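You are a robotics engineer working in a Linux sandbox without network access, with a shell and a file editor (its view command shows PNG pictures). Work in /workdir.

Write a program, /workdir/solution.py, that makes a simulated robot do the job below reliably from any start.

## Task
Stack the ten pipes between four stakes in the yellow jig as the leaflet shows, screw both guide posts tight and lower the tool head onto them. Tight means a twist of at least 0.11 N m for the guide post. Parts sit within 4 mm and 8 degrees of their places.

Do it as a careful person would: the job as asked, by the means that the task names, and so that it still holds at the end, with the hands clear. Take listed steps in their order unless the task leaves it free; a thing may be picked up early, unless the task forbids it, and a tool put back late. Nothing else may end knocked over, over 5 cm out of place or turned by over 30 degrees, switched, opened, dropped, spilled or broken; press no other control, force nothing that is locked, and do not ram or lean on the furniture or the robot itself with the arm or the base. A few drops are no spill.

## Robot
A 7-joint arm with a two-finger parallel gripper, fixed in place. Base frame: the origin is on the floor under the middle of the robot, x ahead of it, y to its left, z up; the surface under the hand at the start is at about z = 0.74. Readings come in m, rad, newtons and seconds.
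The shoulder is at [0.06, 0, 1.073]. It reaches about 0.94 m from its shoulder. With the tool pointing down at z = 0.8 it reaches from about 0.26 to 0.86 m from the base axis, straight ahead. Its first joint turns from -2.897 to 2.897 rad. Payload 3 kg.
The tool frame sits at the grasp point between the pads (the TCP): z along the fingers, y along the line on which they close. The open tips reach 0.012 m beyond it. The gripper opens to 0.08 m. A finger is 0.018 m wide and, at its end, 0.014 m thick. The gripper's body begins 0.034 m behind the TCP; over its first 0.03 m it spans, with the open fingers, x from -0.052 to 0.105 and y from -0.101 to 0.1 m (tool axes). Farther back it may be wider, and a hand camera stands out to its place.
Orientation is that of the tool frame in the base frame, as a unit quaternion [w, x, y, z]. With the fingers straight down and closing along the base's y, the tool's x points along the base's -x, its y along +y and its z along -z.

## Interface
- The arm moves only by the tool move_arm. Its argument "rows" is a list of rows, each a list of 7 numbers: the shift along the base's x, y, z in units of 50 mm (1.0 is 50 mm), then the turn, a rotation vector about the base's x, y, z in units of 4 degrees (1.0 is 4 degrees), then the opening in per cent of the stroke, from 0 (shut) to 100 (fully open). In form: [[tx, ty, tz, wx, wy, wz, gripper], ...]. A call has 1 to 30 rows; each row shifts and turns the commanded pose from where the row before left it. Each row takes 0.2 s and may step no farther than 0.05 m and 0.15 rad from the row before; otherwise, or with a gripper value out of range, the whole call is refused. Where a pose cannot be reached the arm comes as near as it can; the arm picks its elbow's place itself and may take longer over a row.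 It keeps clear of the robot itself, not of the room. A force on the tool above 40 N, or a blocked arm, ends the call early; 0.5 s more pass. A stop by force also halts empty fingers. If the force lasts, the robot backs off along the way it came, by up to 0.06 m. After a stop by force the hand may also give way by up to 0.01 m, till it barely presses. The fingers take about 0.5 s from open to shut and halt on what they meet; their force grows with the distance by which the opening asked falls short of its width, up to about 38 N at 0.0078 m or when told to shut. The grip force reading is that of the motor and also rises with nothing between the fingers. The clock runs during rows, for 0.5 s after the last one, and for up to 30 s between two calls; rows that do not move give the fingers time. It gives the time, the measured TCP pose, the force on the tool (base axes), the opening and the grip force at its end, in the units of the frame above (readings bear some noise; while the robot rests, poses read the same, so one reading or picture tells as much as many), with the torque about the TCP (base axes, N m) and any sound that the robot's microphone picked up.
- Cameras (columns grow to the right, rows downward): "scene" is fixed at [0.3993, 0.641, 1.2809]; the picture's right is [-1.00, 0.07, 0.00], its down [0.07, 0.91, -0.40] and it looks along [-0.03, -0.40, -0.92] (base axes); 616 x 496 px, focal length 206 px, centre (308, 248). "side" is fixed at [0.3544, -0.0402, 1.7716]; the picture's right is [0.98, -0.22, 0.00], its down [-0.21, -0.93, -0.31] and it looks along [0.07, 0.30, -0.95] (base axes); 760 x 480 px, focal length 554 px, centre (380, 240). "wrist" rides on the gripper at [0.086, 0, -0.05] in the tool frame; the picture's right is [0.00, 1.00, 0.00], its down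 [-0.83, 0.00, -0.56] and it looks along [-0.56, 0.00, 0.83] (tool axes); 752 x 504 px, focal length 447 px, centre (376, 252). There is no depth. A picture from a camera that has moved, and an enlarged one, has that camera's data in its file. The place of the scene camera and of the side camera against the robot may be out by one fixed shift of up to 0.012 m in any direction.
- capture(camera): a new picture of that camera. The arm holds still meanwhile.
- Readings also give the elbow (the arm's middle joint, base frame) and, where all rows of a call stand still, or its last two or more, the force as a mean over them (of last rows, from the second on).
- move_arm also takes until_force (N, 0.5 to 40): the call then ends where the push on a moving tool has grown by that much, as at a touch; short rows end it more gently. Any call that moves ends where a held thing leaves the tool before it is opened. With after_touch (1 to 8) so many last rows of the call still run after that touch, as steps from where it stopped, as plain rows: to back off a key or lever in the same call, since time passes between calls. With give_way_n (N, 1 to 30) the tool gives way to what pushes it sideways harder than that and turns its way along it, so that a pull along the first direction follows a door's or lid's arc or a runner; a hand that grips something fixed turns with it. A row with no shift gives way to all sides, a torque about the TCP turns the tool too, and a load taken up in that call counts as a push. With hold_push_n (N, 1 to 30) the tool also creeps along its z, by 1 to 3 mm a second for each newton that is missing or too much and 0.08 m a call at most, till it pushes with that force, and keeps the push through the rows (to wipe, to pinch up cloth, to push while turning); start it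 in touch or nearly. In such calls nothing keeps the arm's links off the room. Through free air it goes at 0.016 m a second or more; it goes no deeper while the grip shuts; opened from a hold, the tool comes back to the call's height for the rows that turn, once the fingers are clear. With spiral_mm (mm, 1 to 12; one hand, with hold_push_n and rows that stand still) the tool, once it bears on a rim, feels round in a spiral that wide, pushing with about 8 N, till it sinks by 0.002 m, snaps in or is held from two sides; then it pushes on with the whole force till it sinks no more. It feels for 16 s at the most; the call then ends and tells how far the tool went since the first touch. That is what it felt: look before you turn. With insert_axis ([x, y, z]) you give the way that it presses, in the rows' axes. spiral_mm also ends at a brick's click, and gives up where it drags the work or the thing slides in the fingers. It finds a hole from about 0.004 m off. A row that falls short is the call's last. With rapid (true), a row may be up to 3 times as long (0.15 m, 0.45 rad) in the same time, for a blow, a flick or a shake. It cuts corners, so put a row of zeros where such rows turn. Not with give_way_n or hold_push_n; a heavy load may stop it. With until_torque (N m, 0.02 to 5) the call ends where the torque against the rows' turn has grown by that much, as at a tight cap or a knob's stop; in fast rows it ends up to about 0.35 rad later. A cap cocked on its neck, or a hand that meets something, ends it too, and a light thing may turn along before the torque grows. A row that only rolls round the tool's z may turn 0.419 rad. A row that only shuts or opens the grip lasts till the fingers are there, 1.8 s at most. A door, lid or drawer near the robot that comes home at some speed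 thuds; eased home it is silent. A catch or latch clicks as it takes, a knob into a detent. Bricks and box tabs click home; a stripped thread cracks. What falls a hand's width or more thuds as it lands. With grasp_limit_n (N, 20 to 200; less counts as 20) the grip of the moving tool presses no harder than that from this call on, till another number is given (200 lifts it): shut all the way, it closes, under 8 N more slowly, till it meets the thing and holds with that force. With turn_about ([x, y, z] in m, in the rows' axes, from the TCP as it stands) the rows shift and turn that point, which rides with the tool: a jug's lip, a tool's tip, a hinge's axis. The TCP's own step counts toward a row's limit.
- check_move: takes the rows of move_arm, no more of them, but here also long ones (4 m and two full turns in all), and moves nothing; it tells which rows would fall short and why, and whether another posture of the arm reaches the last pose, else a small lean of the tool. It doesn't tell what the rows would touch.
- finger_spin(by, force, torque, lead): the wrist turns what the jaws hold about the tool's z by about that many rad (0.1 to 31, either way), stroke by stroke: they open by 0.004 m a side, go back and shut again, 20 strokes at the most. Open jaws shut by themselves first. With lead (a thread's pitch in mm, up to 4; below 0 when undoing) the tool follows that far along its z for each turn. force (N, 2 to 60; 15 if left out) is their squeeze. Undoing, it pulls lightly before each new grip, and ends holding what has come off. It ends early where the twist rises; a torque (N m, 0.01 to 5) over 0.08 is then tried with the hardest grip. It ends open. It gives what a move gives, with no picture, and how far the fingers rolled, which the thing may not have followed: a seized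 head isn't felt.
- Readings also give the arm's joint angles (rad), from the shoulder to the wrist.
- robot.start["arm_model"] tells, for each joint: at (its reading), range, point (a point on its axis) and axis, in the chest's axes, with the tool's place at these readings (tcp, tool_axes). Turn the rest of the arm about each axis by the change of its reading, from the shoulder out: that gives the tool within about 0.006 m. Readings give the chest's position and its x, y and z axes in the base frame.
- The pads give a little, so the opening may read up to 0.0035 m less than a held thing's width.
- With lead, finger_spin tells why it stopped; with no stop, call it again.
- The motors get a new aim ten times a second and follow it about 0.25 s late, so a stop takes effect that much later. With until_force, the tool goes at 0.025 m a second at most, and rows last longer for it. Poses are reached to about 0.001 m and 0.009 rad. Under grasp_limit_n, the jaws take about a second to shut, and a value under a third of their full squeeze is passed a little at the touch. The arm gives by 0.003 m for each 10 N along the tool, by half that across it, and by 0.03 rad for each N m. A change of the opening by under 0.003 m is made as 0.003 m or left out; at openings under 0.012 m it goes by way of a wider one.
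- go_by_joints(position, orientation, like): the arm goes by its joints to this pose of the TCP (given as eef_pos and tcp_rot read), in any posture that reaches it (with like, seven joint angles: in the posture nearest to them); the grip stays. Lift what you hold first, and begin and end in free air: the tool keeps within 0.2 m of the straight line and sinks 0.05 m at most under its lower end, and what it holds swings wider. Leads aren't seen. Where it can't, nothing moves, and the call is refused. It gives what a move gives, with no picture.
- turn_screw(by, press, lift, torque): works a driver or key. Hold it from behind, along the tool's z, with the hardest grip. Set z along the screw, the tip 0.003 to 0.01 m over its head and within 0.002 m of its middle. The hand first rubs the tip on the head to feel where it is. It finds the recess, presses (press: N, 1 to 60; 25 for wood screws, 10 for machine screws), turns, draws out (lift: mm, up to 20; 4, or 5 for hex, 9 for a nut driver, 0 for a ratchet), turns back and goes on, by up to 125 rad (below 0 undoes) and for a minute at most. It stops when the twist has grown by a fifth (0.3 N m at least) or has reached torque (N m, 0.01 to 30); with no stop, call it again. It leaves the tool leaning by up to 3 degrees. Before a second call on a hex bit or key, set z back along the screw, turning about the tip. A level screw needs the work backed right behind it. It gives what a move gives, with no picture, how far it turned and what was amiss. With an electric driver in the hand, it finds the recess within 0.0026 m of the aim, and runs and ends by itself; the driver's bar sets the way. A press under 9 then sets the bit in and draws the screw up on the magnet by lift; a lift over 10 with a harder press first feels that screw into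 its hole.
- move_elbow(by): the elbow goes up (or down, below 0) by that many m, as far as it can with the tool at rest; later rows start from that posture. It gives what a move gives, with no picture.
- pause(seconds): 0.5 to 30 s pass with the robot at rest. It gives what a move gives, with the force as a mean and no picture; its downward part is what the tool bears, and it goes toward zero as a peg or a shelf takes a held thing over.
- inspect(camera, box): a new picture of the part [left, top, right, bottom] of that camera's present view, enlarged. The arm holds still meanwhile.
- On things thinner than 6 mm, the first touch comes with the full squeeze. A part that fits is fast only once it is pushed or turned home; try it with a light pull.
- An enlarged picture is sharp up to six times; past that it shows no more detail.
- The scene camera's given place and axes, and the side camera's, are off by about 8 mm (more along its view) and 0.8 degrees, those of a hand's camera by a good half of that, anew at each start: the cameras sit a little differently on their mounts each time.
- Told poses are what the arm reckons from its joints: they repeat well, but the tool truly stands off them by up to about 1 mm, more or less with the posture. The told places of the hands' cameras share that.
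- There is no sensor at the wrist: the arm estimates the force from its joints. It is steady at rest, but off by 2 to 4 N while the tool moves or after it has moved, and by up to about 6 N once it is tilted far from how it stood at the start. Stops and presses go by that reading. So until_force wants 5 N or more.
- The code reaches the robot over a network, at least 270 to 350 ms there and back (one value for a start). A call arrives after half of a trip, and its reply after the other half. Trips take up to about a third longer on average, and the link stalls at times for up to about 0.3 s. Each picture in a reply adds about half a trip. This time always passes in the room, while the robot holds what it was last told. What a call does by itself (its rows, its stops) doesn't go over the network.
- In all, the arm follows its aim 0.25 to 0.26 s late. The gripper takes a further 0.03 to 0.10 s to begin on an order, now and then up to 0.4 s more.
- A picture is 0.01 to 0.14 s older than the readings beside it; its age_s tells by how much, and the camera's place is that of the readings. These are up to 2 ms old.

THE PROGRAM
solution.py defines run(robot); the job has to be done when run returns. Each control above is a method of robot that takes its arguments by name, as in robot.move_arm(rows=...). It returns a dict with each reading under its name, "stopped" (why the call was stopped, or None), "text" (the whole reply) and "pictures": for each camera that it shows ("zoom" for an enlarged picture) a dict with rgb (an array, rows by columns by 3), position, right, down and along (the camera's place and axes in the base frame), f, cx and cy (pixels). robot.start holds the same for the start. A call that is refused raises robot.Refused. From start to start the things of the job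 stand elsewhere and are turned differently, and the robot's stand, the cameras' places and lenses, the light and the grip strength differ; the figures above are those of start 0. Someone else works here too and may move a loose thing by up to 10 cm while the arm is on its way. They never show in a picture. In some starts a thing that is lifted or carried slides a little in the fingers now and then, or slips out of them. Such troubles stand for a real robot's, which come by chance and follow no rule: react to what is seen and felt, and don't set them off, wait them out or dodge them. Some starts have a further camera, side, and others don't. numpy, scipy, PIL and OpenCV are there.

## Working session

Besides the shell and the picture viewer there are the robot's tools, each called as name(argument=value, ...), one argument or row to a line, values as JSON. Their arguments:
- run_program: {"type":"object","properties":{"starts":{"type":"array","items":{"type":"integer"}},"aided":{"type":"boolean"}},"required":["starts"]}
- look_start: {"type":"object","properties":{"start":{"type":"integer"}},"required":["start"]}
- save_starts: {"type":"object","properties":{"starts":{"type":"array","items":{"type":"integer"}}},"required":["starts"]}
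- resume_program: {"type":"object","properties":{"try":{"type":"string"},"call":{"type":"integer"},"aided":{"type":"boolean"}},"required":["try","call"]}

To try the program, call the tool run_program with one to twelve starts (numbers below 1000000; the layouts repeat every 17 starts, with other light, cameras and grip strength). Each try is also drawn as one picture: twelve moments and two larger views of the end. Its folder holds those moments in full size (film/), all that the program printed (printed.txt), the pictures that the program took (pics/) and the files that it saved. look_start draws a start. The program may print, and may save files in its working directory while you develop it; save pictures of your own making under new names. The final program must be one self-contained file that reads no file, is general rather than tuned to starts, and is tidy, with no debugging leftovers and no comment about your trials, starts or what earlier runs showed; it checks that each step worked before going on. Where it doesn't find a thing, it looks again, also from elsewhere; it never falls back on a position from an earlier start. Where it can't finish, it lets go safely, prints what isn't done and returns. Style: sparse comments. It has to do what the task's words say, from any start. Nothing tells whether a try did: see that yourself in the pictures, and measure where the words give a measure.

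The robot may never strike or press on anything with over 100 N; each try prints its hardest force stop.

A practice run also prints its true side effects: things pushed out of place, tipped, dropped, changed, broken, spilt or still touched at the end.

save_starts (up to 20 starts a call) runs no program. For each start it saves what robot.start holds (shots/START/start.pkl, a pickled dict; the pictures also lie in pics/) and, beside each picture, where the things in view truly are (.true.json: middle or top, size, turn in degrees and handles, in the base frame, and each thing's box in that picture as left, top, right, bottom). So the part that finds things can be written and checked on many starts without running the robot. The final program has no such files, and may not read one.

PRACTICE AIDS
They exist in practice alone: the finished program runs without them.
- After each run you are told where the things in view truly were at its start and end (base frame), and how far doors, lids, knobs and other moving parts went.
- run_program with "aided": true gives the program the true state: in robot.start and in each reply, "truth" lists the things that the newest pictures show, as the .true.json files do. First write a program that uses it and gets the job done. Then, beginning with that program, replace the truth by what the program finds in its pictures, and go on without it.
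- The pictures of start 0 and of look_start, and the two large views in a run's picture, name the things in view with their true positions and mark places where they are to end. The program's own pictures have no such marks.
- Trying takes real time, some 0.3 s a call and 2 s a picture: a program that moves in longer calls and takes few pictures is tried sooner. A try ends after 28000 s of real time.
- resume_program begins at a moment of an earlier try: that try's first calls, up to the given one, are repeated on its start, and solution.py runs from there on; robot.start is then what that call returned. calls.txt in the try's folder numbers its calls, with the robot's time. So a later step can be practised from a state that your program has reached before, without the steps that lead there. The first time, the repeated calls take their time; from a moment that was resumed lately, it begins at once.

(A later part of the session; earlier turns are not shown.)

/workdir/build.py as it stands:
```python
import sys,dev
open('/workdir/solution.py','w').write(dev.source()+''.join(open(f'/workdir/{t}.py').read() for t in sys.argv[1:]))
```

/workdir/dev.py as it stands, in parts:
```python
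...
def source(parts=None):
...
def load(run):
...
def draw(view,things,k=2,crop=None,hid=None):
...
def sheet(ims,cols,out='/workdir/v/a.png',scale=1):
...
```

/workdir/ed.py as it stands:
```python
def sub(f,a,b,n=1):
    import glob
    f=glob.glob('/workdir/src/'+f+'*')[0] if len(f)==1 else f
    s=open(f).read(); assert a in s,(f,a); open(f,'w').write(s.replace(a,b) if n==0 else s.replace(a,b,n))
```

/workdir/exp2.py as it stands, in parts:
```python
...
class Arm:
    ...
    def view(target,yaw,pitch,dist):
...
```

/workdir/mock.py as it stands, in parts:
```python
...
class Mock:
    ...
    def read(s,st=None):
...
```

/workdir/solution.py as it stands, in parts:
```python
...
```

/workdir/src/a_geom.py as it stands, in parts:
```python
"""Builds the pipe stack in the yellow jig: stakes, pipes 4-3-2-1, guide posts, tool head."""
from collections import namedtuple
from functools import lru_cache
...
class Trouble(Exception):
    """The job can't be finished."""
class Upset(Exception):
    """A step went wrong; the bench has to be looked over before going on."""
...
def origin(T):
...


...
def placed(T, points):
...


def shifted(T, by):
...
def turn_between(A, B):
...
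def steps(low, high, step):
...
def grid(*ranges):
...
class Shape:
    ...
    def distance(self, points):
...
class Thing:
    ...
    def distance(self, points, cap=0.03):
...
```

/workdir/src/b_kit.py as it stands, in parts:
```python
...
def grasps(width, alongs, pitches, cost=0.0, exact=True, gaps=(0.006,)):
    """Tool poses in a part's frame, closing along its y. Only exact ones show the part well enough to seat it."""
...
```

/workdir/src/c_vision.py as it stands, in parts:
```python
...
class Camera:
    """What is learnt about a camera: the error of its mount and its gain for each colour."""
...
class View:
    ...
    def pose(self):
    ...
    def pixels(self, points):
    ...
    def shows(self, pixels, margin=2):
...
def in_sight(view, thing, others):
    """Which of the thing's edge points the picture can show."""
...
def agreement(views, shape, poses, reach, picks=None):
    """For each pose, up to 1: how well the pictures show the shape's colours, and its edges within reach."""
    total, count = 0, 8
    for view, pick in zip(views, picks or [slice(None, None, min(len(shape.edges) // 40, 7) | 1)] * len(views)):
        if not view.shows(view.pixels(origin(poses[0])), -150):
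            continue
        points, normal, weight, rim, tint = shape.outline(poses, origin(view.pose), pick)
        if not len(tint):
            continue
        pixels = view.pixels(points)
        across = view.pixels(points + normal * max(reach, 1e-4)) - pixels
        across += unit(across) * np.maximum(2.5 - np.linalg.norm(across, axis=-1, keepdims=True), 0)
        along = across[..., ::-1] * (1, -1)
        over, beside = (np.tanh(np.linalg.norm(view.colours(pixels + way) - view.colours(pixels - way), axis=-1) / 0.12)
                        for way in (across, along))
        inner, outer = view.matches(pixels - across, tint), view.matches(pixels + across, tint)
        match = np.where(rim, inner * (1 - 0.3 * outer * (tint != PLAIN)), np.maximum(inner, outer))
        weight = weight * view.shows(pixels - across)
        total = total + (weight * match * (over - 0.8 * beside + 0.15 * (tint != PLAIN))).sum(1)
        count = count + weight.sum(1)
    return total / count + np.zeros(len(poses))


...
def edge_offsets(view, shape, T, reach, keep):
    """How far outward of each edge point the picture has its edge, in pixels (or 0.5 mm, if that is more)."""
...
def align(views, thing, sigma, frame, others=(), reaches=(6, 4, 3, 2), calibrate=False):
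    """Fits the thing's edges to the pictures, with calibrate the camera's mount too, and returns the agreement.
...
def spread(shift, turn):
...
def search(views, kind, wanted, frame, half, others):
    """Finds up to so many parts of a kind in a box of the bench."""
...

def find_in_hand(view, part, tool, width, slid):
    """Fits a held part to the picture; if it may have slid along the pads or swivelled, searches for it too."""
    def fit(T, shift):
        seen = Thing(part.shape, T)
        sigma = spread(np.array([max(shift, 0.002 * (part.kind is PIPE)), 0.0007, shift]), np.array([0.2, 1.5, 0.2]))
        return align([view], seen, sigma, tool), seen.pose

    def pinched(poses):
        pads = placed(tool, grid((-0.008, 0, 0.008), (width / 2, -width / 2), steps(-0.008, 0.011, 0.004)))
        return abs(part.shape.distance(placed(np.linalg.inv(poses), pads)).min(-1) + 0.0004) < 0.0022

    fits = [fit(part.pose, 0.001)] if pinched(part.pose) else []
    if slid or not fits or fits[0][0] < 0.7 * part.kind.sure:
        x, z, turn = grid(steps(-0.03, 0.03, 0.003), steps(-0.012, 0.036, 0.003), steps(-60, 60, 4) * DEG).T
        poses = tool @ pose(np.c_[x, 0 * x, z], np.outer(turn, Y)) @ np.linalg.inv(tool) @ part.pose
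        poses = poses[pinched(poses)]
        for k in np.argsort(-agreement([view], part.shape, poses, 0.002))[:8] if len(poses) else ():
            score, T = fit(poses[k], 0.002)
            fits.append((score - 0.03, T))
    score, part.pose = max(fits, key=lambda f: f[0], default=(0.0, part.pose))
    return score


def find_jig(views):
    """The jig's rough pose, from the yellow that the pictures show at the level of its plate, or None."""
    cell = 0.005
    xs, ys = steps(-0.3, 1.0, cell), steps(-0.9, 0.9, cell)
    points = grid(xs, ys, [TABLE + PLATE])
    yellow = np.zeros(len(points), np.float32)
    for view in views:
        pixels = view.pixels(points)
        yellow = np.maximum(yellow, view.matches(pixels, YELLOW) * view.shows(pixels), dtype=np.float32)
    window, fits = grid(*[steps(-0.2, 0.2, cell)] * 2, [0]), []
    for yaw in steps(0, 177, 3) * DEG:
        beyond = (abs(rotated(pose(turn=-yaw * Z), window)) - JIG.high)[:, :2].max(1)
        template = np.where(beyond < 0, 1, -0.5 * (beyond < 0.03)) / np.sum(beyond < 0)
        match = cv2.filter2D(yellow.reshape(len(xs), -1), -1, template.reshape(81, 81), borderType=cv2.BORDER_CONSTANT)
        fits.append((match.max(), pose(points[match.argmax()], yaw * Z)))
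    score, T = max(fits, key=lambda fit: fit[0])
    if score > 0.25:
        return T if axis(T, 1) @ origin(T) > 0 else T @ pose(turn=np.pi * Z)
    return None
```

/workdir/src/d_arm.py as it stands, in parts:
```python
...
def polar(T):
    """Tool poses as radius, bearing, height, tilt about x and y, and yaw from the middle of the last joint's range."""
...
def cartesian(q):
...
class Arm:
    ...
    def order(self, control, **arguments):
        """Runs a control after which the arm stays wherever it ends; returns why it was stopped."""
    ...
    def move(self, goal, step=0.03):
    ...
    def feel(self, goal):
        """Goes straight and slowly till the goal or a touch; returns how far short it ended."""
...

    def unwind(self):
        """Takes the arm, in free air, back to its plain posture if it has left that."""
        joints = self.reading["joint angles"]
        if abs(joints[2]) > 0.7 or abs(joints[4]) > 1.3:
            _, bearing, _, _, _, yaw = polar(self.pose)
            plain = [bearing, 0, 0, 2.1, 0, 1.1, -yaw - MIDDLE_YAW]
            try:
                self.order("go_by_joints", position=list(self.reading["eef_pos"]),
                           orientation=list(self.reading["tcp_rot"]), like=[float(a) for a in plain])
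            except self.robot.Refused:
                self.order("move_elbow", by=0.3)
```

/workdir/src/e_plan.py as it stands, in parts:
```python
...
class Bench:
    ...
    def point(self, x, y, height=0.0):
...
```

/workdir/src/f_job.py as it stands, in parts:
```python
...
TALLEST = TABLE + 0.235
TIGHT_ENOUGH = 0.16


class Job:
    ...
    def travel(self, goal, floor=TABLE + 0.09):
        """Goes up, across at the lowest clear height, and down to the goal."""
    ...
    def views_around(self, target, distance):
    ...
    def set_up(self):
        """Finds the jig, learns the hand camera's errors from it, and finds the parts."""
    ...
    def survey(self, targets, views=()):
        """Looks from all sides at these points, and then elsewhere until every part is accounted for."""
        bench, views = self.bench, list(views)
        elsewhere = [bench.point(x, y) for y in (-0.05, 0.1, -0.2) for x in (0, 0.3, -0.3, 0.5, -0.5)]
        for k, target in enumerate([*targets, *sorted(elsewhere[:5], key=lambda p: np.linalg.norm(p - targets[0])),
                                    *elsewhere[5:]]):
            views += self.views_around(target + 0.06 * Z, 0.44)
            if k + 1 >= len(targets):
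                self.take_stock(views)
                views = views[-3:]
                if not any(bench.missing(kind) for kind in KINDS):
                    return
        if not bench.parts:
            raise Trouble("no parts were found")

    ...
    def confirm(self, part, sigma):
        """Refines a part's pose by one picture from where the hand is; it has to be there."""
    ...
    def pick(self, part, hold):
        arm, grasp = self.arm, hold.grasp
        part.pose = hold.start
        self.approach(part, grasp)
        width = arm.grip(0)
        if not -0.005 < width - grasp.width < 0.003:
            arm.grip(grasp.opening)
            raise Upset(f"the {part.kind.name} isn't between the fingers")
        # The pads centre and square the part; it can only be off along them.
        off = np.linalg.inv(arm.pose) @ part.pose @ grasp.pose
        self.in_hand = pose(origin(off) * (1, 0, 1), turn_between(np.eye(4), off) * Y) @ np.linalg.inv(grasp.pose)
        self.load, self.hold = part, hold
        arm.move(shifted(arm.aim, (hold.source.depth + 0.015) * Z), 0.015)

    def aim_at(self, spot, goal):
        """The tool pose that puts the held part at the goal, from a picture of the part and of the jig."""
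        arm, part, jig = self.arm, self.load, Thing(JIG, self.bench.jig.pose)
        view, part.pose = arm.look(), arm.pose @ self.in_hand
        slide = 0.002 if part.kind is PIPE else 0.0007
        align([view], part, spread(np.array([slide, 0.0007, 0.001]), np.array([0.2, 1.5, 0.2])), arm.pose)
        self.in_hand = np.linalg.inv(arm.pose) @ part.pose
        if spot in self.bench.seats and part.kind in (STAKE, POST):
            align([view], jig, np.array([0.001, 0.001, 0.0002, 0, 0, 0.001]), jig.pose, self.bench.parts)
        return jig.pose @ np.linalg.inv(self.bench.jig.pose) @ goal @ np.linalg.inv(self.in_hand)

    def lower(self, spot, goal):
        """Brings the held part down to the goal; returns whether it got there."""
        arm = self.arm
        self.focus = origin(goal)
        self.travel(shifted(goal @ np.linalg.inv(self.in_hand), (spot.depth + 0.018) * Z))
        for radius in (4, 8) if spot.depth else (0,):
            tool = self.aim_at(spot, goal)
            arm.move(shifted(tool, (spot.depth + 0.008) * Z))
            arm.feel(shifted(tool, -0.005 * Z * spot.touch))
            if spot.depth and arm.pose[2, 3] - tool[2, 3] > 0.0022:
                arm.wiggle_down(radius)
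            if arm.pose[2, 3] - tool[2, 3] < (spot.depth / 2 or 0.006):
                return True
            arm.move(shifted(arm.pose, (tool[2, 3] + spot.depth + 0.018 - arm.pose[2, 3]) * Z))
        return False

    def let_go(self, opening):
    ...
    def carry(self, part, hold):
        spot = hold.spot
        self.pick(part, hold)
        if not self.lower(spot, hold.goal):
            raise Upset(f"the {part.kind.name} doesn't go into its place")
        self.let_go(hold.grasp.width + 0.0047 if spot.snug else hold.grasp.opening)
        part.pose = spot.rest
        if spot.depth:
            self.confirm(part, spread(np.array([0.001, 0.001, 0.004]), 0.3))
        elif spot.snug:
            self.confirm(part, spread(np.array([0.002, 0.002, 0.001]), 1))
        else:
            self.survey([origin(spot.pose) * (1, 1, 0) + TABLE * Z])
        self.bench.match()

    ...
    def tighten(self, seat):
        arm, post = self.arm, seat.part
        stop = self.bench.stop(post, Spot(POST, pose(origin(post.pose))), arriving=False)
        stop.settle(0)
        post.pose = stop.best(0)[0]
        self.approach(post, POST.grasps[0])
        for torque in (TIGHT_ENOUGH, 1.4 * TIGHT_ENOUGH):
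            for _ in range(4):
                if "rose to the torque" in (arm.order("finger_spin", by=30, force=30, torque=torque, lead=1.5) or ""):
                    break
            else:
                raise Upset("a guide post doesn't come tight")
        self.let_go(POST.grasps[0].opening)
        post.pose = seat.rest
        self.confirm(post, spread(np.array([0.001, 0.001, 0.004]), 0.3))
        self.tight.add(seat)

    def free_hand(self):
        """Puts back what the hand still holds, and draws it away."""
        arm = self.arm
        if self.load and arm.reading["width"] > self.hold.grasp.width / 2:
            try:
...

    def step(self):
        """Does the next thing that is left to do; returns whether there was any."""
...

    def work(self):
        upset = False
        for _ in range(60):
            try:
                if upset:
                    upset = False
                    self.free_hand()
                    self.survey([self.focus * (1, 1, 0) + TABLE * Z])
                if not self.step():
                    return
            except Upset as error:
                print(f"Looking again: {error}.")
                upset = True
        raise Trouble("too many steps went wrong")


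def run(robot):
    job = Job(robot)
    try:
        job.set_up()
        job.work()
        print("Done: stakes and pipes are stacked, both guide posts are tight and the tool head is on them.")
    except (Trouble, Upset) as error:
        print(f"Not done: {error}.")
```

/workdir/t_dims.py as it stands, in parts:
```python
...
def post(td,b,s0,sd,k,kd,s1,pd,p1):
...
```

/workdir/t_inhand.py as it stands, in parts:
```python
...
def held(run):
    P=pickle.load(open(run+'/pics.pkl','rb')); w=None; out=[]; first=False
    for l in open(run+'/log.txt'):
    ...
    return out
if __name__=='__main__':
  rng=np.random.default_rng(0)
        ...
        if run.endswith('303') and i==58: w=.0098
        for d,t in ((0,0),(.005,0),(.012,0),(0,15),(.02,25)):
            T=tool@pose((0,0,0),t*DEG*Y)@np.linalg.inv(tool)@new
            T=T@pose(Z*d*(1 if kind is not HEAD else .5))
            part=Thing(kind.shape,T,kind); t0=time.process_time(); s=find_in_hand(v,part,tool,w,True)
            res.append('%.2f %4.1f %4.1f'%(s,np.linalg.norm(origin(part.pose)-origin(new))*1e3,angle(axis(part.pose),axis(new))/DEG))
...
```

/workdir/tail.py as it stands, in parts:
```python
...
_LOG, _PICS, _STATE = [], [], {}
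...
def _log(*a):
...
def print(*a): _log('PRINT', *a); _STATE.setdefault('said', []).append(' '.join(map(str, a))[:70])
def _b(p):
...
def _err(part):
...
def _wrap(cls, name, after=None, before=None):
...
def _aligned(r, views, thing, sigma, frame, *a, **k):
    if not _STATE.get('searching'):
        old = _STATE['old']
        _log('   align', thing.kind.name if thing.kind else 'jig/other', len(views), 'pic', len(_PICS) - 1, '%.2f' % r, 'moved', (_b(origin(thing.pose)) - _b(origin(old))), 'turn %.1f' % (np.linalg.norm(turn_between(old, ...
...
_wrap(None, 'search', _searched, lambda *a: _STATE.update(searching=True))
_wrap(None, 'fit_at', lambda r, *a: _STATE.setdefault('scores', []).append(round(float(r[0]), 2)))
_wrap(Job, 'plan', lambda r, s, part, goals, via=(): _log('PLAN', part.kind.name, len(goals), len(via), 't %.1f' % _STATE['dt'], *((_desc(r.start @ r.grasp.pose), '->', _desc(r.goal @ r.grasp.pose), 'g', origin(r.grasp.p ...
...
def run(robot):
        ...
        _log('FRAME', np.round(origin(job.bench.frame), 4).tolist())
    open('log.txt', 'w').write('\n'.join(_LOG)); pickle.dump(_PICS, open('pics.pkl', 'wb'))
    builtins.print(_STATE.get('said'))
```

```bash
cd /workdir && cat > show.py <<'E'
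"""show.py run pic[,pic..] [cols] : wrist pictures with the fitted outlines"""
import dev,sys,pickle,glob,cv2,numpy as np
exec(dev.source('abc'))
K={k.name:k.shape for k in KINDS}; K['jig']=JIG
def view_of(p):
    c=Camera(); c.mount,c.light=p['mount'],p['light']
    return View({**p['pic'],'rgb':cv2.imdecode(p['pic']['rgb'],1)},c,380)
if __name__=='__main__':
    ims=[]
    for a in sys.argv[2:]:
        run,pics=a.split(':'); P=pickle.load(open(glob.glob('/workdir/runs/*'+run)[-1]+'/pics.pkl','rb'))
        for i in map(int,pics.split(',')):
            p=P[i]; im=dev.draw(view_of(p),[Thing(K[n],new) for n,old,new in p.get('fits',[])],k=1)
            cv2.putText(im,f'{run}:{i}',(5,20),0,.6,(0,255,255),2); ims.append(im)
    dev.sheet(ims,int(sys.argv[1]))
E
python show.py 2 010_start303:12,28,58,64,73,78
```

```text
(no output)
```

View /workdir/v/a.png

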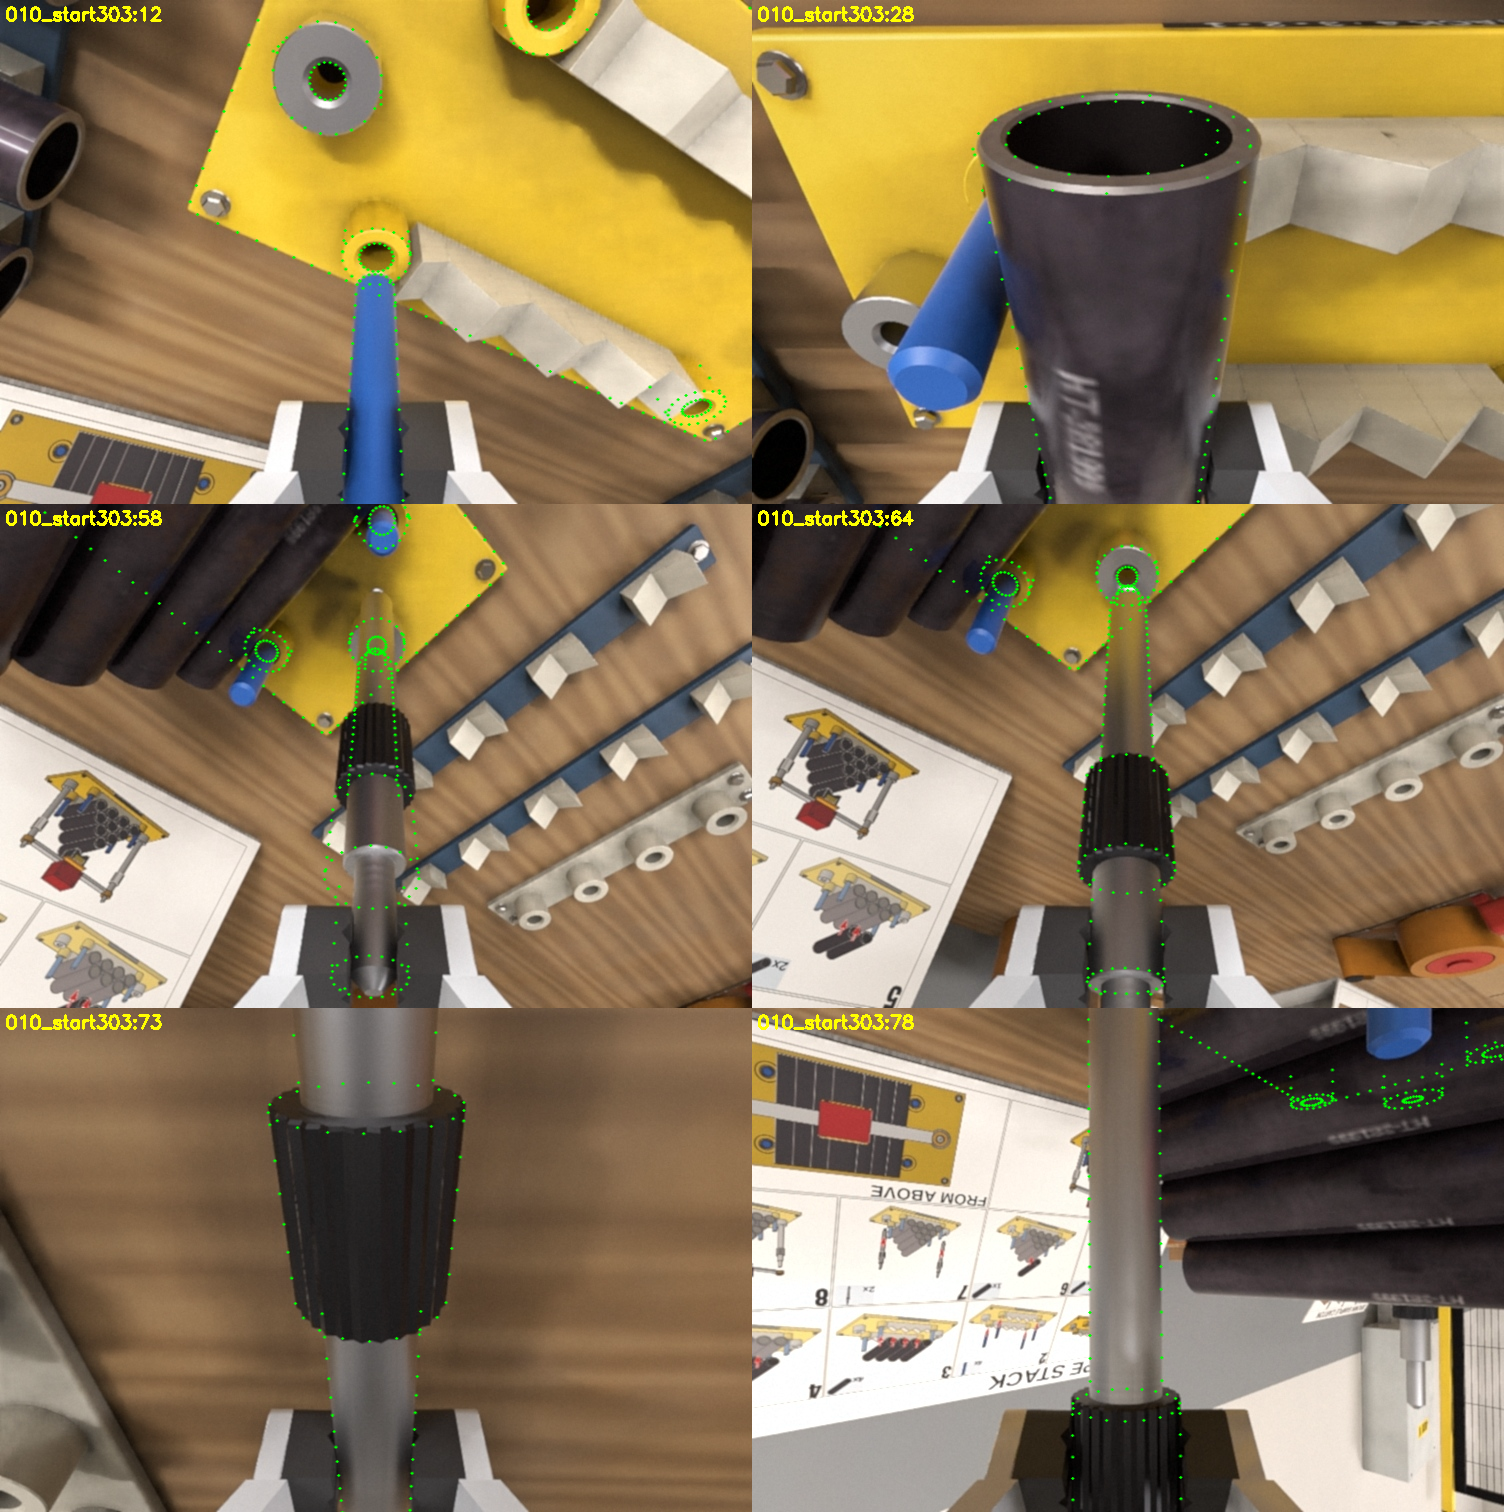

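```bash
cd /workdir && python - <<'E'
from ed import sub
sub('c',"if not view.shows(view.pixels(origin(poses[0])), -150):\n            continue\n        points, normal","if not view.shows(view.pixels(origin(poses)), -150).any():\n            continue\n        points, normal")
sub('/workdir/t_inhand.py',"c,380)","c,None)")
sub('/workdir/t_inhand.py',"s=find_in_hand(v,part,tool,w,True)","s=find_in_hand(v,part,tool,w,d+t>0)")
E
cat > /tmp/r.sh <<'E'
(python t_inhand.py runs/010_start303 > /tmp/a.txt & python t_inhand.py runs/010_start301 > /tmp/b.txt; wait; cat /tmp/a.txt /tmp/b.txt | awk '!/pipe/ || NR%3==0')
E
sh /tmp/r.sh
```

```text
12 stake 0.47  0.1  0.1 | 0.50 11.6  8.0 | 0.53 14.1  4.6 | 0.52 13.6  3.6 | 0.53 15.3  5.4 0.2s
15 stake 0.45  0.1  0.1 | 0.47 11.7  8.0 | 0.49 14.1  4.6 | 0.48 13.0  6.6 | 0.48 19.1  0.5 0.2s
21 stake 0.00  0.0  0.0 | 0.00  5.0  0.0 | 0.00 12.0  0.0 | 0.00 27.0 15.0 | 0.00 44.9 25.0 0.1s
22 stake 0.46  0.1  0.1 | 0.50 12.1  4.8 | 0.52 14.1  4.5 | 0.51 13.0  6.5 | 0.50 11.5  8.5 0.2s
25 stake 0.51  0.0  0.0 | 0.59 14.5  4.6 | 0.56 12.7  7.6 | 0.58 13.3  3.8 | 0.60 14.7  5.3 0.2s
28 pipe 0.39  0.2  0.2 | 0.44  6.0  3.0 | 0.43 10.2  0.8 | 0.41  6.2  0.0 | 0.41  2.4  2.8 0.2s
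37 pipe 0.29  0.1  0.0 | 0.38 12.3  2.9 | 0.38 16.2  0.2 | 0.38 16.0  0.5 | 0.38 14.4  1.8 0.2s
46 pipe 0.35  0.1  0.1 | 0.42  6.0  3.2 | 0.43  6.0  3.3 | 0.46  4.0  1.0 | 0.41  6.0  1.6 0.2s
55 pipe 0.28  1.1  0.7 | 0.40  6.4  0.4 | 0.36  9.5  0.2 | 0.37  3.1  4.3 | 0.39  5.2  2.0 0.1s
58 guide 0.30 25.4  1.2 | 0.25 29.8  7.4 | 0.30 25.4  1.2 | 0.33 32.4 15.4 | 0.27 20.6  5.2 0.2s
64 guide 0.34  0.3  0.1 | 0.37  7.7  7.9 | 0.38 10.0  3.5 | 0.38  7.7  2.8 | 0.37  9.0  2.1 0.2s
73 guide 0.28  0.4  0.1 | 0.44  5.2  3.8 | 0.47  8.0 15.3 | 0.46  7.9 12.6 | 0.44  5.0  7.0 0.2s
78 guide 0.46  1.4  0.3 | 0.55  2.4  7.7 | 0.54  0.5 12.0 | 0.56  2.5  8.8 | 0.53  1.6  6.8 0.2s
83 tool  0.37  0.2  0.1 | 0.42  1.4  0.2 | 0.41 29.4 52.4 | 0.42 30.5 52.1 | 0.37 30.2 52.9 0.5s
12 tool  0.35  0.2  0.0 | 0.41  1.5  0.6 | 0.38 31.8 48.0 | 0.40 31.2 54.8 | 0.44 32.6 49.2 0.5s
17 stake 0.43  0.2  0.1 | 0.48 11.6  7.9 | 0.48 11.5  8.4 | 0.48 10.6  7.2 | 0.48 11.1  5.1 0.2s
20 stake 0.33  0.1  0.1 | 0.37 18.8  0.3 | 0.37 14.0  7.8 | 0.36 13.0  6.6 | 0.38 19.3  0.3 0.2s
23 stake 0.40  0.0  0.1 | 0.51 14.6  4.5 | 0.48 12.7  7.6 | 0.49 13.4  3.7 | 0.51 14.6  5.2 0.2s
26 stake 0.31  0.1  0.1 | 0.41 13.8  8.9 | 0.40 11.7 11.8 | 0.39 11.3  3.5 | 0.38 10.0  5.0 0.2s
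32 pipe 0.36  0.1  0.1 | 0.46  6.1  0.2 | 0.47  2.8  3.1 | 0.45  5.9  0.1 | 0.44 13.4 15.8 0.2s
41 pipe 0.35  0.1  0.0 | 0.43  6.3  0.3 | 0.42  6.5  0.3 | 0.42  6.5  3.8 | 0.35 19.4 27.3 0.2s
50 pipe 0.36  0.1  0.1 | 0.42 16.9 28.0 | 0.44 17.0 28.1 | 0.40  6.2  0.1 | 0.36  2.6  5.8 0.2s
59 guide 0.33  0.5  0.1 | 0.38 12.8  7.3 | 0.36 11.7  6.9 | 0.39  7.7  6.0 | 0.36  9.8  2.1 0.2s
64 guide 0.34  0.2  0.1 | 0.47 12.5  8.4 | 0.43 13.3  8.3 | 0.45 11.9 11.1 | 0.41 13.4  9.5 0.2s
69 tool  0.34  0.1  0.1 | 0.39  1.2  0.3 | 0.35 31.9 48.4 | 0.38 33.0 52.2 | 0.37 32.5 48.6 0.5s
```

```bash
cd /workdir && python - <<'E'
from ed import sub
sub('c','''        return align([view], seen, sigma, tool), seen.pose
''','''        score = align([view], seen, sigma, tool)
        _, normal, _, offset, weight = edge_offsets(view, seen.shape, seen.pose, 4, in_sight(view, seen, ()))
        matched = weight * np.linalg.norm(normal, axis=1) * (np.exp(-(offset / 1.5) ** 2) - 0.35)
        return matched.sum() * max(1, len(weight) / 30), score, seen.pose
''')
sub('c',"fits[0][0] < 0.7 * part.kind.sure","fits[0][1] < 0.6 * part.kind.sure")
sub('c','''        for k in np.argsort(-agreement([view], part.shape, poses, 0.002))[:8] if len(poses) else ():
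            score, T = fit(poses[k], 0.002)
            fits.append((score - 0.03, T))
    score, part.pose = max(fits, key=lambda f: f[0], default=(0.0, part.pose))
''','''        if len(poses):
            fits += [fit(poses[k], 0.003) for k in np.argsort(-agreement([view], part.shape, poses, 0.002))[:40]]
    _, score, part.pose = max(fits, key=lambda f: f[0], default=(0, 0.0, part.pose))
''')
E
sh /tmp/r.sh
```

```text
12 stake 0.47  0.1  0.1 | 0.50  6.2  3.9 | 0.48  5.9  4.1 | 0.49  5.3  3.1 | 0.49  9.2  9.1 0.4s
15 stake 0.45  0.1  0.1 | 0.38  4.5  8.9 | 0.40  4.3  8.0 | 0.40  4.5  8.9 | 0.41  5.3  7.0 0.3s
21 stake 0.00  0.0  0.0 | 0.00  5.0  0.0 | 0.00 12.0  0.0 | 0.00 27.0 15.0 | 0.00 44.9 25.0 0.1s
22 stake 0.46  0.1  0.1 | 0.45  3.3  8.1 | 0.46  4.2  0.1 | 0.41  8.0  5.7 | 0.45  5.7  8.9 0.4s
25 stake 0.51  0.0  0.0 | 0.53  2.8  0.4 | 0.49  9.5 19.9 | 0.49  8.4 15.1 | 0.49  8.8 17.2 0.3s
28 pipe 0.39  0.2  0.2 | 0.32  0.9  0.3 | 0.42  2.1  0.2 | 0.33  1.5  0.1 | 0.40  5.2  1.8 0.3s
37 pipe 0.29  0.1  0.0 | 0.29  1.8  0.6 | 0.30  4.0  1.1 | 0.38 10.0  1.4 | 0.32 14.4 24.0 0.3s
46 pipe 0.35  0.1  0.1 | 0.31  1.9  0.7 | 0.32  1.5  0.6 | 0.33  1.3  0.3 | 0.35  3.0  1.1 0.3s
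55 pipe 0.28  1.1  0.7 | 0.36 18.1 20.7 | 0.35 11.0 20.7 | 0.31  7.1 18.1 | 0.24  4.9  2.4 0.3s
58 guide 0.28 29.4  7.3 | 0.28 28.7  7.1 | 0.29 27.7  6.8 | 0.28 30.1  7.5 | 0.18 18.0  8.8 0.4s
64 guide 0.34  0.3  0.1 | 0.33  2.4  0.7 | 0.33  2.7  0.5 | 0.33  1.0  0.2 | 0.32  2.2  0.3 0.4s
73 guide 0.28  0.4  0.1 | 0.29  0.2  0.4 | 0.29  0.3  0.3 | 0.29  0.8  0.5 | 0.34  1.2  0.3 0.5s
78 guide 0.46  1.4  0.3 | 0.39  4.5  0.2 | 0.41 11.7  0.2 | 0.49 11.7  3.0 | 0.44 13.5  5.1 0.4s
83 tool  0.37  0.2  0.1 | 0.38  0.3  0.1 | 0.39  0.6  0.6 | 0.46  1.4  1.8 | 0.38  0.7  1.7 0.9s
12 tool  0.35  0.2  0.0 | 0.36  0.3  0.1 | 0.38  0.6  0.5 | 0.32 19.4 23.0 | 0.28 31.5 45.5 0.8s
17 stake 0.43  0.2  0.1 | 0.38  6.1  4.6 | 0.44  6.1 12.1 | 0.45  7.9 11.0 | 0.41  9.9  2.9 0.3s
20 stake 0.33  0.1  0.1 | 0.33  4.5  2.3 | 0.36 11.5  3.8 | 0.31  5.6  6.4 | 0.34 10.1  4.1 0.3s
23 stake 0.40  0.0  0.1 | 0.44  8.7 15.8 | 0.45  9.6 20.0 | 0.44  8.5 15.1 | 0.43  6.4  9.3 0.3s
26 stake 0.31  0.1  0.1 | 0.36 25.0  7.1 | 0.36 24.7 12.0 | 0.38 28.9 13.1 | 0.32  2.1  0.8 0.4s
32 pipe 0.36  0.1  0.1 | 0.39  2.0  0.6 | 0.38  1.7  0.5 | 0.34  0.9  0.1 | 0.39  2.7  1.0 0.3s
41 pipe 0.35  0.1  0.0 | 0.34  2.0  0.6 | 0.33  1.6  0.5 | 0.32  1.4  0.2 | 0.32 16.2 27.2 0.3s
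50 pipe 0.36  0.1  0.1 | 0.36  0.6  0.1 | 0.38  2.1  0.5 | 0.38  0.8  0.1 | 0.38  1.2  0.1 0.3s
59 guide 0.33  0.5  0.1 | 0.32  2.5  0.4 | 0.33  4.7  0.8 | 0.31  3.4  0.6 | 0.33  4.6  1.0 0.4s
64 guide 0.34  0.2  0.1 | 0.39  3.7  3.9 | 0.38  3.0  0.4 | 0.31  0.7  3.4 | 0.36  1.7  1.1 0.4s
69 tool  0.34  0.1  0.1 | 0.35  0.5  0.2 | 0.37  0.6  0.2 | 0.41  0.4  2.0 | 0.40  1.2  1.5 0.9s
```

```bash
cd /workdir && python - <<'E'
from ed import sub
import re
s=open('src/c_vision.py').read()
a=s.index('def find_in_hand'); b=s.index('def find_jig')
s=s[:a]+'''def find_in_hand(view, part, tool, width):
    """Fits a held part to the picture; where that fails, it has slid along the pads and is searched for."""
    def fit(T, shift):
        seen = Thing(part.shape, T)
        score = align([view], seen, spread(np.array(shift), np.array([0.2, 1.5, 0.2])), tool)
        _, normal, _, offset, weight = edge_offsets(view, seen.shape, seen.pose, 4, in_sight(view, seen, ()))
        matched = weight * np.linalg.norm(normal, axis=1) * (np.exp(-(offset / 1.5) ** 2) - 0.35)
        return matched.sum() * max(1, len(weight) / 30), score, seen.pose

    def pinched(poses):
        pads = placed(tool, grid((-0.008, 0, 0.008), (width / 2, -width / 2), steps(-0.008, 0.011, 0.004)))
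        return abs(part.shape.distance(placed(np.linalg.inv(poses), pads)).min(-1) + 0.0004) < 0.002

    fits = [fit(part.pose, (0.002 if part.kind is PIPE else 0.0007, 0.0007, 0.001))]
    fitting = pinched(part.pose)
    if not fitting or fits[0][1] < 0.55 * part.kind.sure:
        fall, turn = grid(steps(0, 0.036, 0.003), steps(-21, 21, 3) * DEG).T
        poses = shifted(tool @ pose(turn=np.outer(turn, Y)) @ np.linalg.inv(tool) @ part.pose, np.outer(-fall, Z))
        poses = poses[pinched(poses)]
        if len(poses):
            likely = np.argsort(-agreement([view], part.shape, poses, 0.002))[:30]
            fits = fits[:int(fitting)] + [fit(T, (0.001, 0.0007, 0.002)) for T in poses[likely]]
    part.pose = max(fits, key=lambda f: f[0])[2]


'''+s[b:]
open('src/c_vision.py','w').write(s)
sub('/workdir/t_inhand.py',"c,None)","c,380)")
sub('/workdir/t_inhand.py',"s=find_in_hand(v,part,tool,w,d+t>0)","s=0; find_in_hand(v,part,tool,w)")
sub('/workdir/t_inhand.py',"((0,0),(.005,0),(.012,0),(0,15),(.02,25))","((0,0),(.005,0),(.012,0),(0,10),(.02,6))")
sub('/workdir/t_inhand.py',"T=T@pose(Z*d*(1 if kind is not HEAD else .5))","T=shifted(T,Z*d*(1 if kind in (STAKE,POST) else .3))")
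E
sh /tmp/r.sh | sed 's/0\.00 //g'
```

```text
12 stake  0.1  0.1 |  4.3  2.6 | 11.9  0.2 | 21.9  3.7 | 20.3  6.2 0.0s
15 stake  0.0  0.0 |  4.3  2.6 | 12.0  0.1 |  0.4  0.6 | 20.3  6.1 0.0s
21 stake  0.2  0.1 |  6.2  2.3 | 12.1  0.5 | 17.3  9.6 | 22.9  5.7 0.0s
22 stake  0.1  0.1 |  4.3  2.7 | 11.7  0.7 |  1.5  0.3 | 20.2  6.2 0.0s
25 stake  0.1  0.1 |  4.9  0.4 | 11.7  0.6 |  5.0 11.3 | 20.2  6.3 0.0s
28 pipe  0.2  0.3 |  1.8  0.1 |  3.6  0.6 |  0.8  9.9 |  6.3  6.0 0.0s
37 pipe  0.1  0.0 |  1.2  0.4 |  4.3  0.3 |  0.6 10.1 |  6.1  6.2 0.0s
46 pipe  0.1  0.1 |  1.4  0.4 |  3.4  1.0 |  2.6 10.7 |  6.4  6.2 0.0s
55 pipe  1.1  0.7 |  1.8  1.1 |  3.6  1.6 |  1.5 10.4 |  6.7  6.9 0.0s
58 guide 29.5  7.3 | 30.0  7.4 | 19.0  9.3 | 29.8  7.4 | 17.3  9.2 0.2s
64 guide  0.2  0.0 |  4.9  0.8 | 11.9  1.2 |  7.1 10.5 |  2.5  0.4 0.2s
73 guide  0.3  0.1 |  1.5  2.3 |  0.3  2.0 |  0.3  1.4 |  0.4  7.4 0.1s
78 guide  0.0  0.1 |  5.0  0.1 | 12.0  0.0 |  1.3 10.1 | 11.1  0.0 0.1s
83 tool   0.2  0.1 |  0.6  0.3 |  1.5  0.8 |  1.1 10.2 |  4.7  6.7 0.0s
12 tool   0.1  0.1 |  0.6  0.8 |  1.5  1.0 |  1.2  8.4 |  4.2  6.5 0.0s
17 stake  0.1  0.1 |  4.3  2.7 | 11.9  0.2 |  8.5  5.7 | 19.6  7.1 0.0s
20 stake  0.1  0.1 |  4.2  2.7 | 11.9  0.2 |  1.1  1.2 | 20.3  6.1 0.0s
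23 stake  0.0  0.0 |  4.1  2.9 | 11.5  0.9 |  4.0 10.0 | 20.2  6.1 0.0s
26 stake  0.2  0.1 |  5.0  0.0 | 11.7  0.4 |  2.5  2.6 |  1.6  3.5 0.1s
32 pipe  0.2  0.1 |  1.5  0.3 |  3.4  1.1 |  2.4 10.3 |  6.2  6.0 0.0s
41 pipe  0.1  0.0 |  1.4  0.4 |  3.5  0.9 |  2.5 10.4 |  6.7  6.3 0.0s
50 pipe  0.2  0.1 |  1.5  0.4 |  3.4  1.0 |  2.4 10.0 |  6.4  6.4 0.0s
59 guide  0.1  0.0 |  4.7  0.7 | 11.8  1.9 |  6.2  9.4 |  2.8  0.4 0.2s
64 guide  0.2  0.1 |  5.2  1.1 | 12.2  1.4 |  6.7 10.0 |  1.9  0.3 0.1s
69 tool   0.2  0.0 |  0.5  0.5 |  1.5  1.1 |  1.0 10.3 |  4.3  6.6 0.0s
```

```bash
cd /workdir && python - <<'E'
from ed import sub
sub('f','TIGHT_ENOUGH = 0.16\n','TIGHT_ENOUGH, TIGHTER = 0.135, (0.17, 0.21)\nTHREAD = 18\n')
sub('f','''        arm.move(shifted(arm.aim, (hold.source.depth + 0.015) * Z), 0.015)
''','''        taken = arm.aim
        arm.move(shifted(taken, (hold.source.depth + 0.015) * Z), 0.015)
        if abs(arm.reading["width"] - width) > 0.002:
            arm.feel(taken)
            self.load = None
            raise Upset(f"the {part.kind.name} slid in the fingers")
''')
sub('f','''        slide = 0.002 if part.kind is PIPE else 0.0007
        align([view], part, spread(np.array([slide, 0.0007, 0.001]), np.array([0.2, 1.5, 0.2])), arm.pose)
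''','''        find_in_hand(view, part, arm.pose, arm.reading["width"])
''')
sub('f','arm.move(shifted(tool, (spot.depth + 0.008) * Z))','arm.move(shifted(tool, (spot.depth + 0.012) * Z))')
s=open('src/f_job.py').read()
a=s.index('        for torque in (TIGHT_ENOUGH'); b=s.index('    def free_hand')
s=s[:a]+'''        rolled = 0.0
        for _ in range(4):
            tight, turn = arm.twist(30, TIGHT_ENOUGH)
            rolled += turn
            if tight:
                break
        # A weak grip slips before the higher twists, and then has given all it can.
        for torque in TIGHTER:
            if not arm.twist(1, torque)[0]:
                break
        self.let_go(POST.grasps[0].opening)
        post.pose = seat.rest
        self.confirm(post, spread(np.array([0.001, 0.001, 0.004]), 0.3))
        if not tight or (rolled < 0.8 * THREAD and post.pose[2, 3] > seat.rest[2, 3]):
            raise Upset("a guide post isn't screwed home")
        self.tight.add(seat)

'''+s[b:]
a=s.index('    def work(self)')
s=s[:a]+'''    def work(self):
        """Takes step after step, looking the bench over after each upset and once more at the end."""
        upsets, pending, inspected = 0, False, False
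        for _ in range(70):
            try:
                if pending:
                    pending = False
                    self.free_hand()
                    self.survey([self.focus])
                if self.step():
                    inspected = False
                elif inspected:
                    return
                else:
                    self.survey([self.bench.point(0, 0)])
                    inspected = True
            except Upset as error:
                print(f"Looking again: {error}.")
                upsets, pending = upsets + 1, True
                if upsets > 15:
                    break
        raise Trouble("too many steps went wrong")

    def withdraw(self):
        try:
            if self.load or self.arm.pose[2, 3] < TALLEST:
                self.free_hand()
            self.travel(cartesian(np.array([[0.4, polar(self.arm.aim)[1], TALLEST + 0.17, 0, 0, 0]]))[0])
        except Upset as error:
            print(f"The hand may not be clear: {error}.")

    def left_to_do(self):
        seats = self.bench.seats if self.bench else []
        left = [f"place {count} x {kind.name}" for kind in KINDS
                if (count := kind.count - sum(seat.kind is kind and bool(seat.part) for seat in seats))]
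        return left + [f"tighten {count} x guide post" for count in [POST.count - len(self.tight)] if count]


def run(robot):
    job = Job(robot)
    try:
        job.set_up()
        job.work()
    except (Trouble, Upset, robot.Refused) as error:
        print(f"Stopping: {error}.")
    job.withdraw()
    left = job.left_to_do()
    print("Not done: " + ", ".join(left) if left else "Done: the stack is built, the posts are tight, the head is on.")
'''
s=s.replace("self.survey([origin(spot.pose) * (1, 1, 0) + TABLE * Z])","self.survey([origin(spot.pose)])")
s=s.replace("views += self.views_around(target + 0.06 * Z, 0.44)","views += self.views_around(np.r_[target[:2], TABLE + 0.06], 0.44)")
open('src/f_job.py','w').write(s)
sub('d','''    def unwind(self):''','''    def twist(self, by, torque):
        """Screws in what is between the fingers; returns whether the torque was reached, and the angle rolled."""
        stopped = self.order("finger_spin", by=by, force=30, torque=torque, lead=1.5)
        rolled = re.search(r"fingers rolled: (\\S+)", self.reading["text"])
        return "rose to the torque" in (stopped or ""), float(rolled[1]) if rolled else 0.0

    def unwind(self):''')
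sub('a','from collections','import re\nfrom collections')
# tail
sub('/workdir/tail.py',"_wrap(None, 'fit_at'","""def _inhand(r, view, part, tool, width):
    _STATE['searching'] = False; old = _STATE['old2']
    _log('   inhand', part.kind.name, 'pic', len(_PICS) - 1, '%.2f' % _STATE['first'][0], 'n', len(_STATE['first']), 'w', width, 'moved', (_b(origin(part.pose)) - _b(origin(old))), 'turn %.1f' % (np.linalg.norm(turn_between(old, part.pose)) / DEG), _err(part))
    _PICS[-1].setdefault('fits', []).append((part.kind.name, old, part.pose))
_wrap(None, 'find_in_hand', _inhand, lambda v, part, *a: _STATE.update(searching=True, old2=part.pose, first=[]))
_wrap(None, 'fit_at'""")
sub('/workdir/tail.py',"    if not _STATE.get('searching'):\n","    _STATE.setdefault('first', []).append(r)\n    if not _STATE.get('searching'):\n")
sub('/workdir/tail.py',"    open('log.txt'","""    if job.bench and _STATE.get('truth'):
        seen = {}
        for c in ('scene', 'wrist'):
            for t in robot.capture(camera=c).get('truth') or []: seen[t['name'], tuple(t['centre'])] = t
        for (n, c), t in seen.items(): _log('END', n, _b(c), t.get('turned', t.get('turn')))
    open('log.txt'""")
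E
grep -n "Upset" src/f_job.py | head -30; python mock.py 0 12 2>&1 | tail -5; python build.py tail; cat shots/0/pics/*scene.true.json | head -30
```

```text
116:            raise Upset(f"a {part.kind.name} isn't where it should be")
155:            raise Upset("something is in the hand's way")
166:            raise Upset(f"the {part.kind.name} isn't between the fingers")
176:            raise Upset(f"the {part.kind.name} slid in the fingers")
214:            raise Upset(f"the {part.kind.name} doesn't go into its place")
279:            raise Upset("a guide post isn't screwed home")
290:            except Upset:
332:            except Upset as error:
344:        except Upset as error:
359:    except (Trouble, Upset, robot.Refused) as error:
pipe [262. 128.  31.] tilt 30 yaw  112 span 0.709 -> [  0.   0. 133.] tilt  0 yaw    6 span 0.588 g [-4.  0.  0.] rows 74 zmax 0.96 t0.1
guide [400. -45. 142.] tilt  6 yaw   37 span 0.679 -> [-124.    0.  155.] tilt  6 yaw   40 span 0.574 g [ 0.  0. 40.] rows 75 zmax 1.07 t0.0
guide [400.  45. 142.] tilt 25 yaw    3 span 0.689 -> [124.   0. 155.] tilt 25 yaw   46 span 0.557 g [ 0.  0. 40.] rows 66 zmax 1.01 t0.0
tool  [ -10. -155.   65.] tilt  0 yaw    6 span 0.436 -> [  0.   0. 222.] tilt  0 yaw    6 span 0.596 g [0. 0. 6.] rows 52 zmax 1.05 t0.0
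18 251.8
{"time_s": 0.0, "things": [{"name": "short pipe", "centre": [0.204, 0.414, 0.771], "size": [0.034, 0.14, 0.034], "yaw": 45.0, "tilt": 0, "foot_top_z": [0.755, 0.788], "box": [352, 226, 404, 267]}, {"name": "short pipe", "centre": [0.574, 0.044, 0.771], "size": [0.034, 0.14, 0.034], "yaw": 45.0, "tilt": 0, "foot_top_z": [0.755, 0.788], "box": [228, 139, 264, 168]}, {"name": "short pipe", "centre": [0.247, 0.462, 0.771], "size": [0.034, 0.14, 0.034], "yaw": 45.0, "tilt": 0, "foot_top_z": [0.755, 0.788], "box": [339, 242, 392, 286]}, {"name": "short pipe", "centre": [0.616, 0.093, 0.771], "size": [0.034, 0.14, 0.034], "yaw": 45.0, "tilt": 0, "foot_top_z": [0.755, 0.788], "box": [214, 150, 250, 181]}, {"name": "short pipe", "centre": [0.289, 0.51, 0.771], "size": [0.034, 0.14, 0.034], "yaw": 45.0, "tilt": 0, "foot_top_z": [0.755, 0.788], "box": [325, 261, 379, 307]}, {"name": "short pipe", "centre": [0.662, 0.137, 0.771], "size": [0.034, 0.14, 0.034], "yaw": 45.0, "tilt": 0, "foot_top_z": [0.755, 0.788], "box": [198, 161, 235, 193]}, {"name": "short pipe", "centre": [0.337, 0.553, 0.771], "size": [0.034, 0.14, 0.034], "yaw": 45.0, "tilt": 0, "foot_top_z": [0.755, 0.788], "box": [308, 278, 363, 328]}, {"name": "short pipe", "centre": [0.705, 0.185, 0.771], "size": [0.034, 0.14, 0.034], "yaw": 45.0, "tilt": 0, "foot_top_z": [0.755, 0.788], "box": [182, 173, 220, 206]}, {"name": "short pipe", "centre": [0.379, 0.601, 0.771], "size": [0.034, 0.14, 0.034], "yaw": 45.0, "tilt": 0, "foot_top_z": [0.755, 0.788], "box": [291, 299, 347, 353]}, {"name": "short pipe", "centre": [0.757, 0.223, 0.771], "size": [0.034, 0.14, 0.034], "yaw": 45.0, "tilt": 0, "foot_top_z": [0.755, 0.788], "box": [162, 183, 201, 218]}, {"name": "blue stake", "centre": [0.136, 0.546, 0.783], "size": [0.012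, 0.012, 0.075], "yaw": -45.0, "tilt": 0, "foot_top_z": [0.746, 0.821], "box": [412, 286, 429, 296]}, {"name": "blue stake", "centre": [0.175, 0.585, 0.783], "size": [0.012, 0.012, 0.075], "yaw": -45.0, "tilt": 0, "foot_top_z": [0.746, 0.821], "box": [400, 305, 416, 314]}, {"name": "blue stake", "centre": [0.214, 0.624, 0.783], "size": [0.012, 0.012, 0.075], "yaw": -45.0, "tilt": 0, "foot_top_z": [0.746, 0.821], "box": [388, 325, 403, 333]}, {"name": "blue stake", "centre": [0.253, 0.663, 0.783], "size": [0.012, 0.012, 0.075], "yaw": -45.0, "tilt": 0, "foot_top_z": [0.746, 0.821], "box": [375, 347, 389, 354]}, {"name": "red tool head", "centre": [0.371, 0.219, 0.783], "size": [0.272, 0.05, 0.087], "yaw": -44.0, "tilt": 0, "foot_top_z": [0.74, 0.827], "box": [275, 165, 348, 216]}, {"name": "guide post", "centre": [0.728, 0.007, 0.854], "size": [0.024, 0.024, 0.199], "yaw": -45.0, "tilt": 0, "foot_top_z": [0.754, 0.953], "box": [167, 89, 204, 151]}]}
```

```bash
cd /workdir && python - <<'E'
from ed import sub
s=open('tail.py').read()
a=s.index("    if job.bench and _STATE.get('truth'):"); b=s.index("    open('log.txt'")
s=s[:a]+"""    if job.bench and _STATE.get('truth') and _first:
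        seen = {}
        for c in ('scene', 'wrist'):
            for t in robot.capture(camera=c).get('truth') or []: seen[t['name'], tuple(t['centre'])] = t
        J = np.array([t for t in _first if t['name'] == 'guide post'][0]['centre']) - .4 * _U + .045 * _V
        want = {'pipe': [((n - 1) / 2 - k) * .0387 * _U + (.79 + .0276 * r) * Z for r, n in enumerate((4, 3, 2, 1)) for k in range(n)],
                'stake': [a * _U + b * _V + .789 * Z for a in (.083, -.083) for b in (.045, -.045)], 'post': [a * _U + .862 * Z for a in (.124, -.124)], 'head': [.94 * Z]}
        worst = {}
        for (n, c), t in seen.items():
            k = n.split()[-1]; e = min(np.array(c) - J * (1, 1, 0) - want[k], key=np.linalg.norm)
            _log('END', n, np.array([e @ _U, e @ _V, e[2]]) * 1000, t['yaw'], t['tilt']); worst.setdefault(k, []).append(np.linalg.norm(e) * 1000)
        _STATE.setdefault('said', []).append(' '.join('%d %s %.1f' % (len(v), k, max(v)) for k, v in worst.items()))
"""+s[b:]
s=s.replace("def run(robot):\n    try:","def run(robot):\n    _first = robot.start.get('truth')\n    try:")
open('tail.py','w').write(s)
E
python build.py tail; python -m pyflakes solution.py 2>/dev/null | head
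```

```text
(no output)
```

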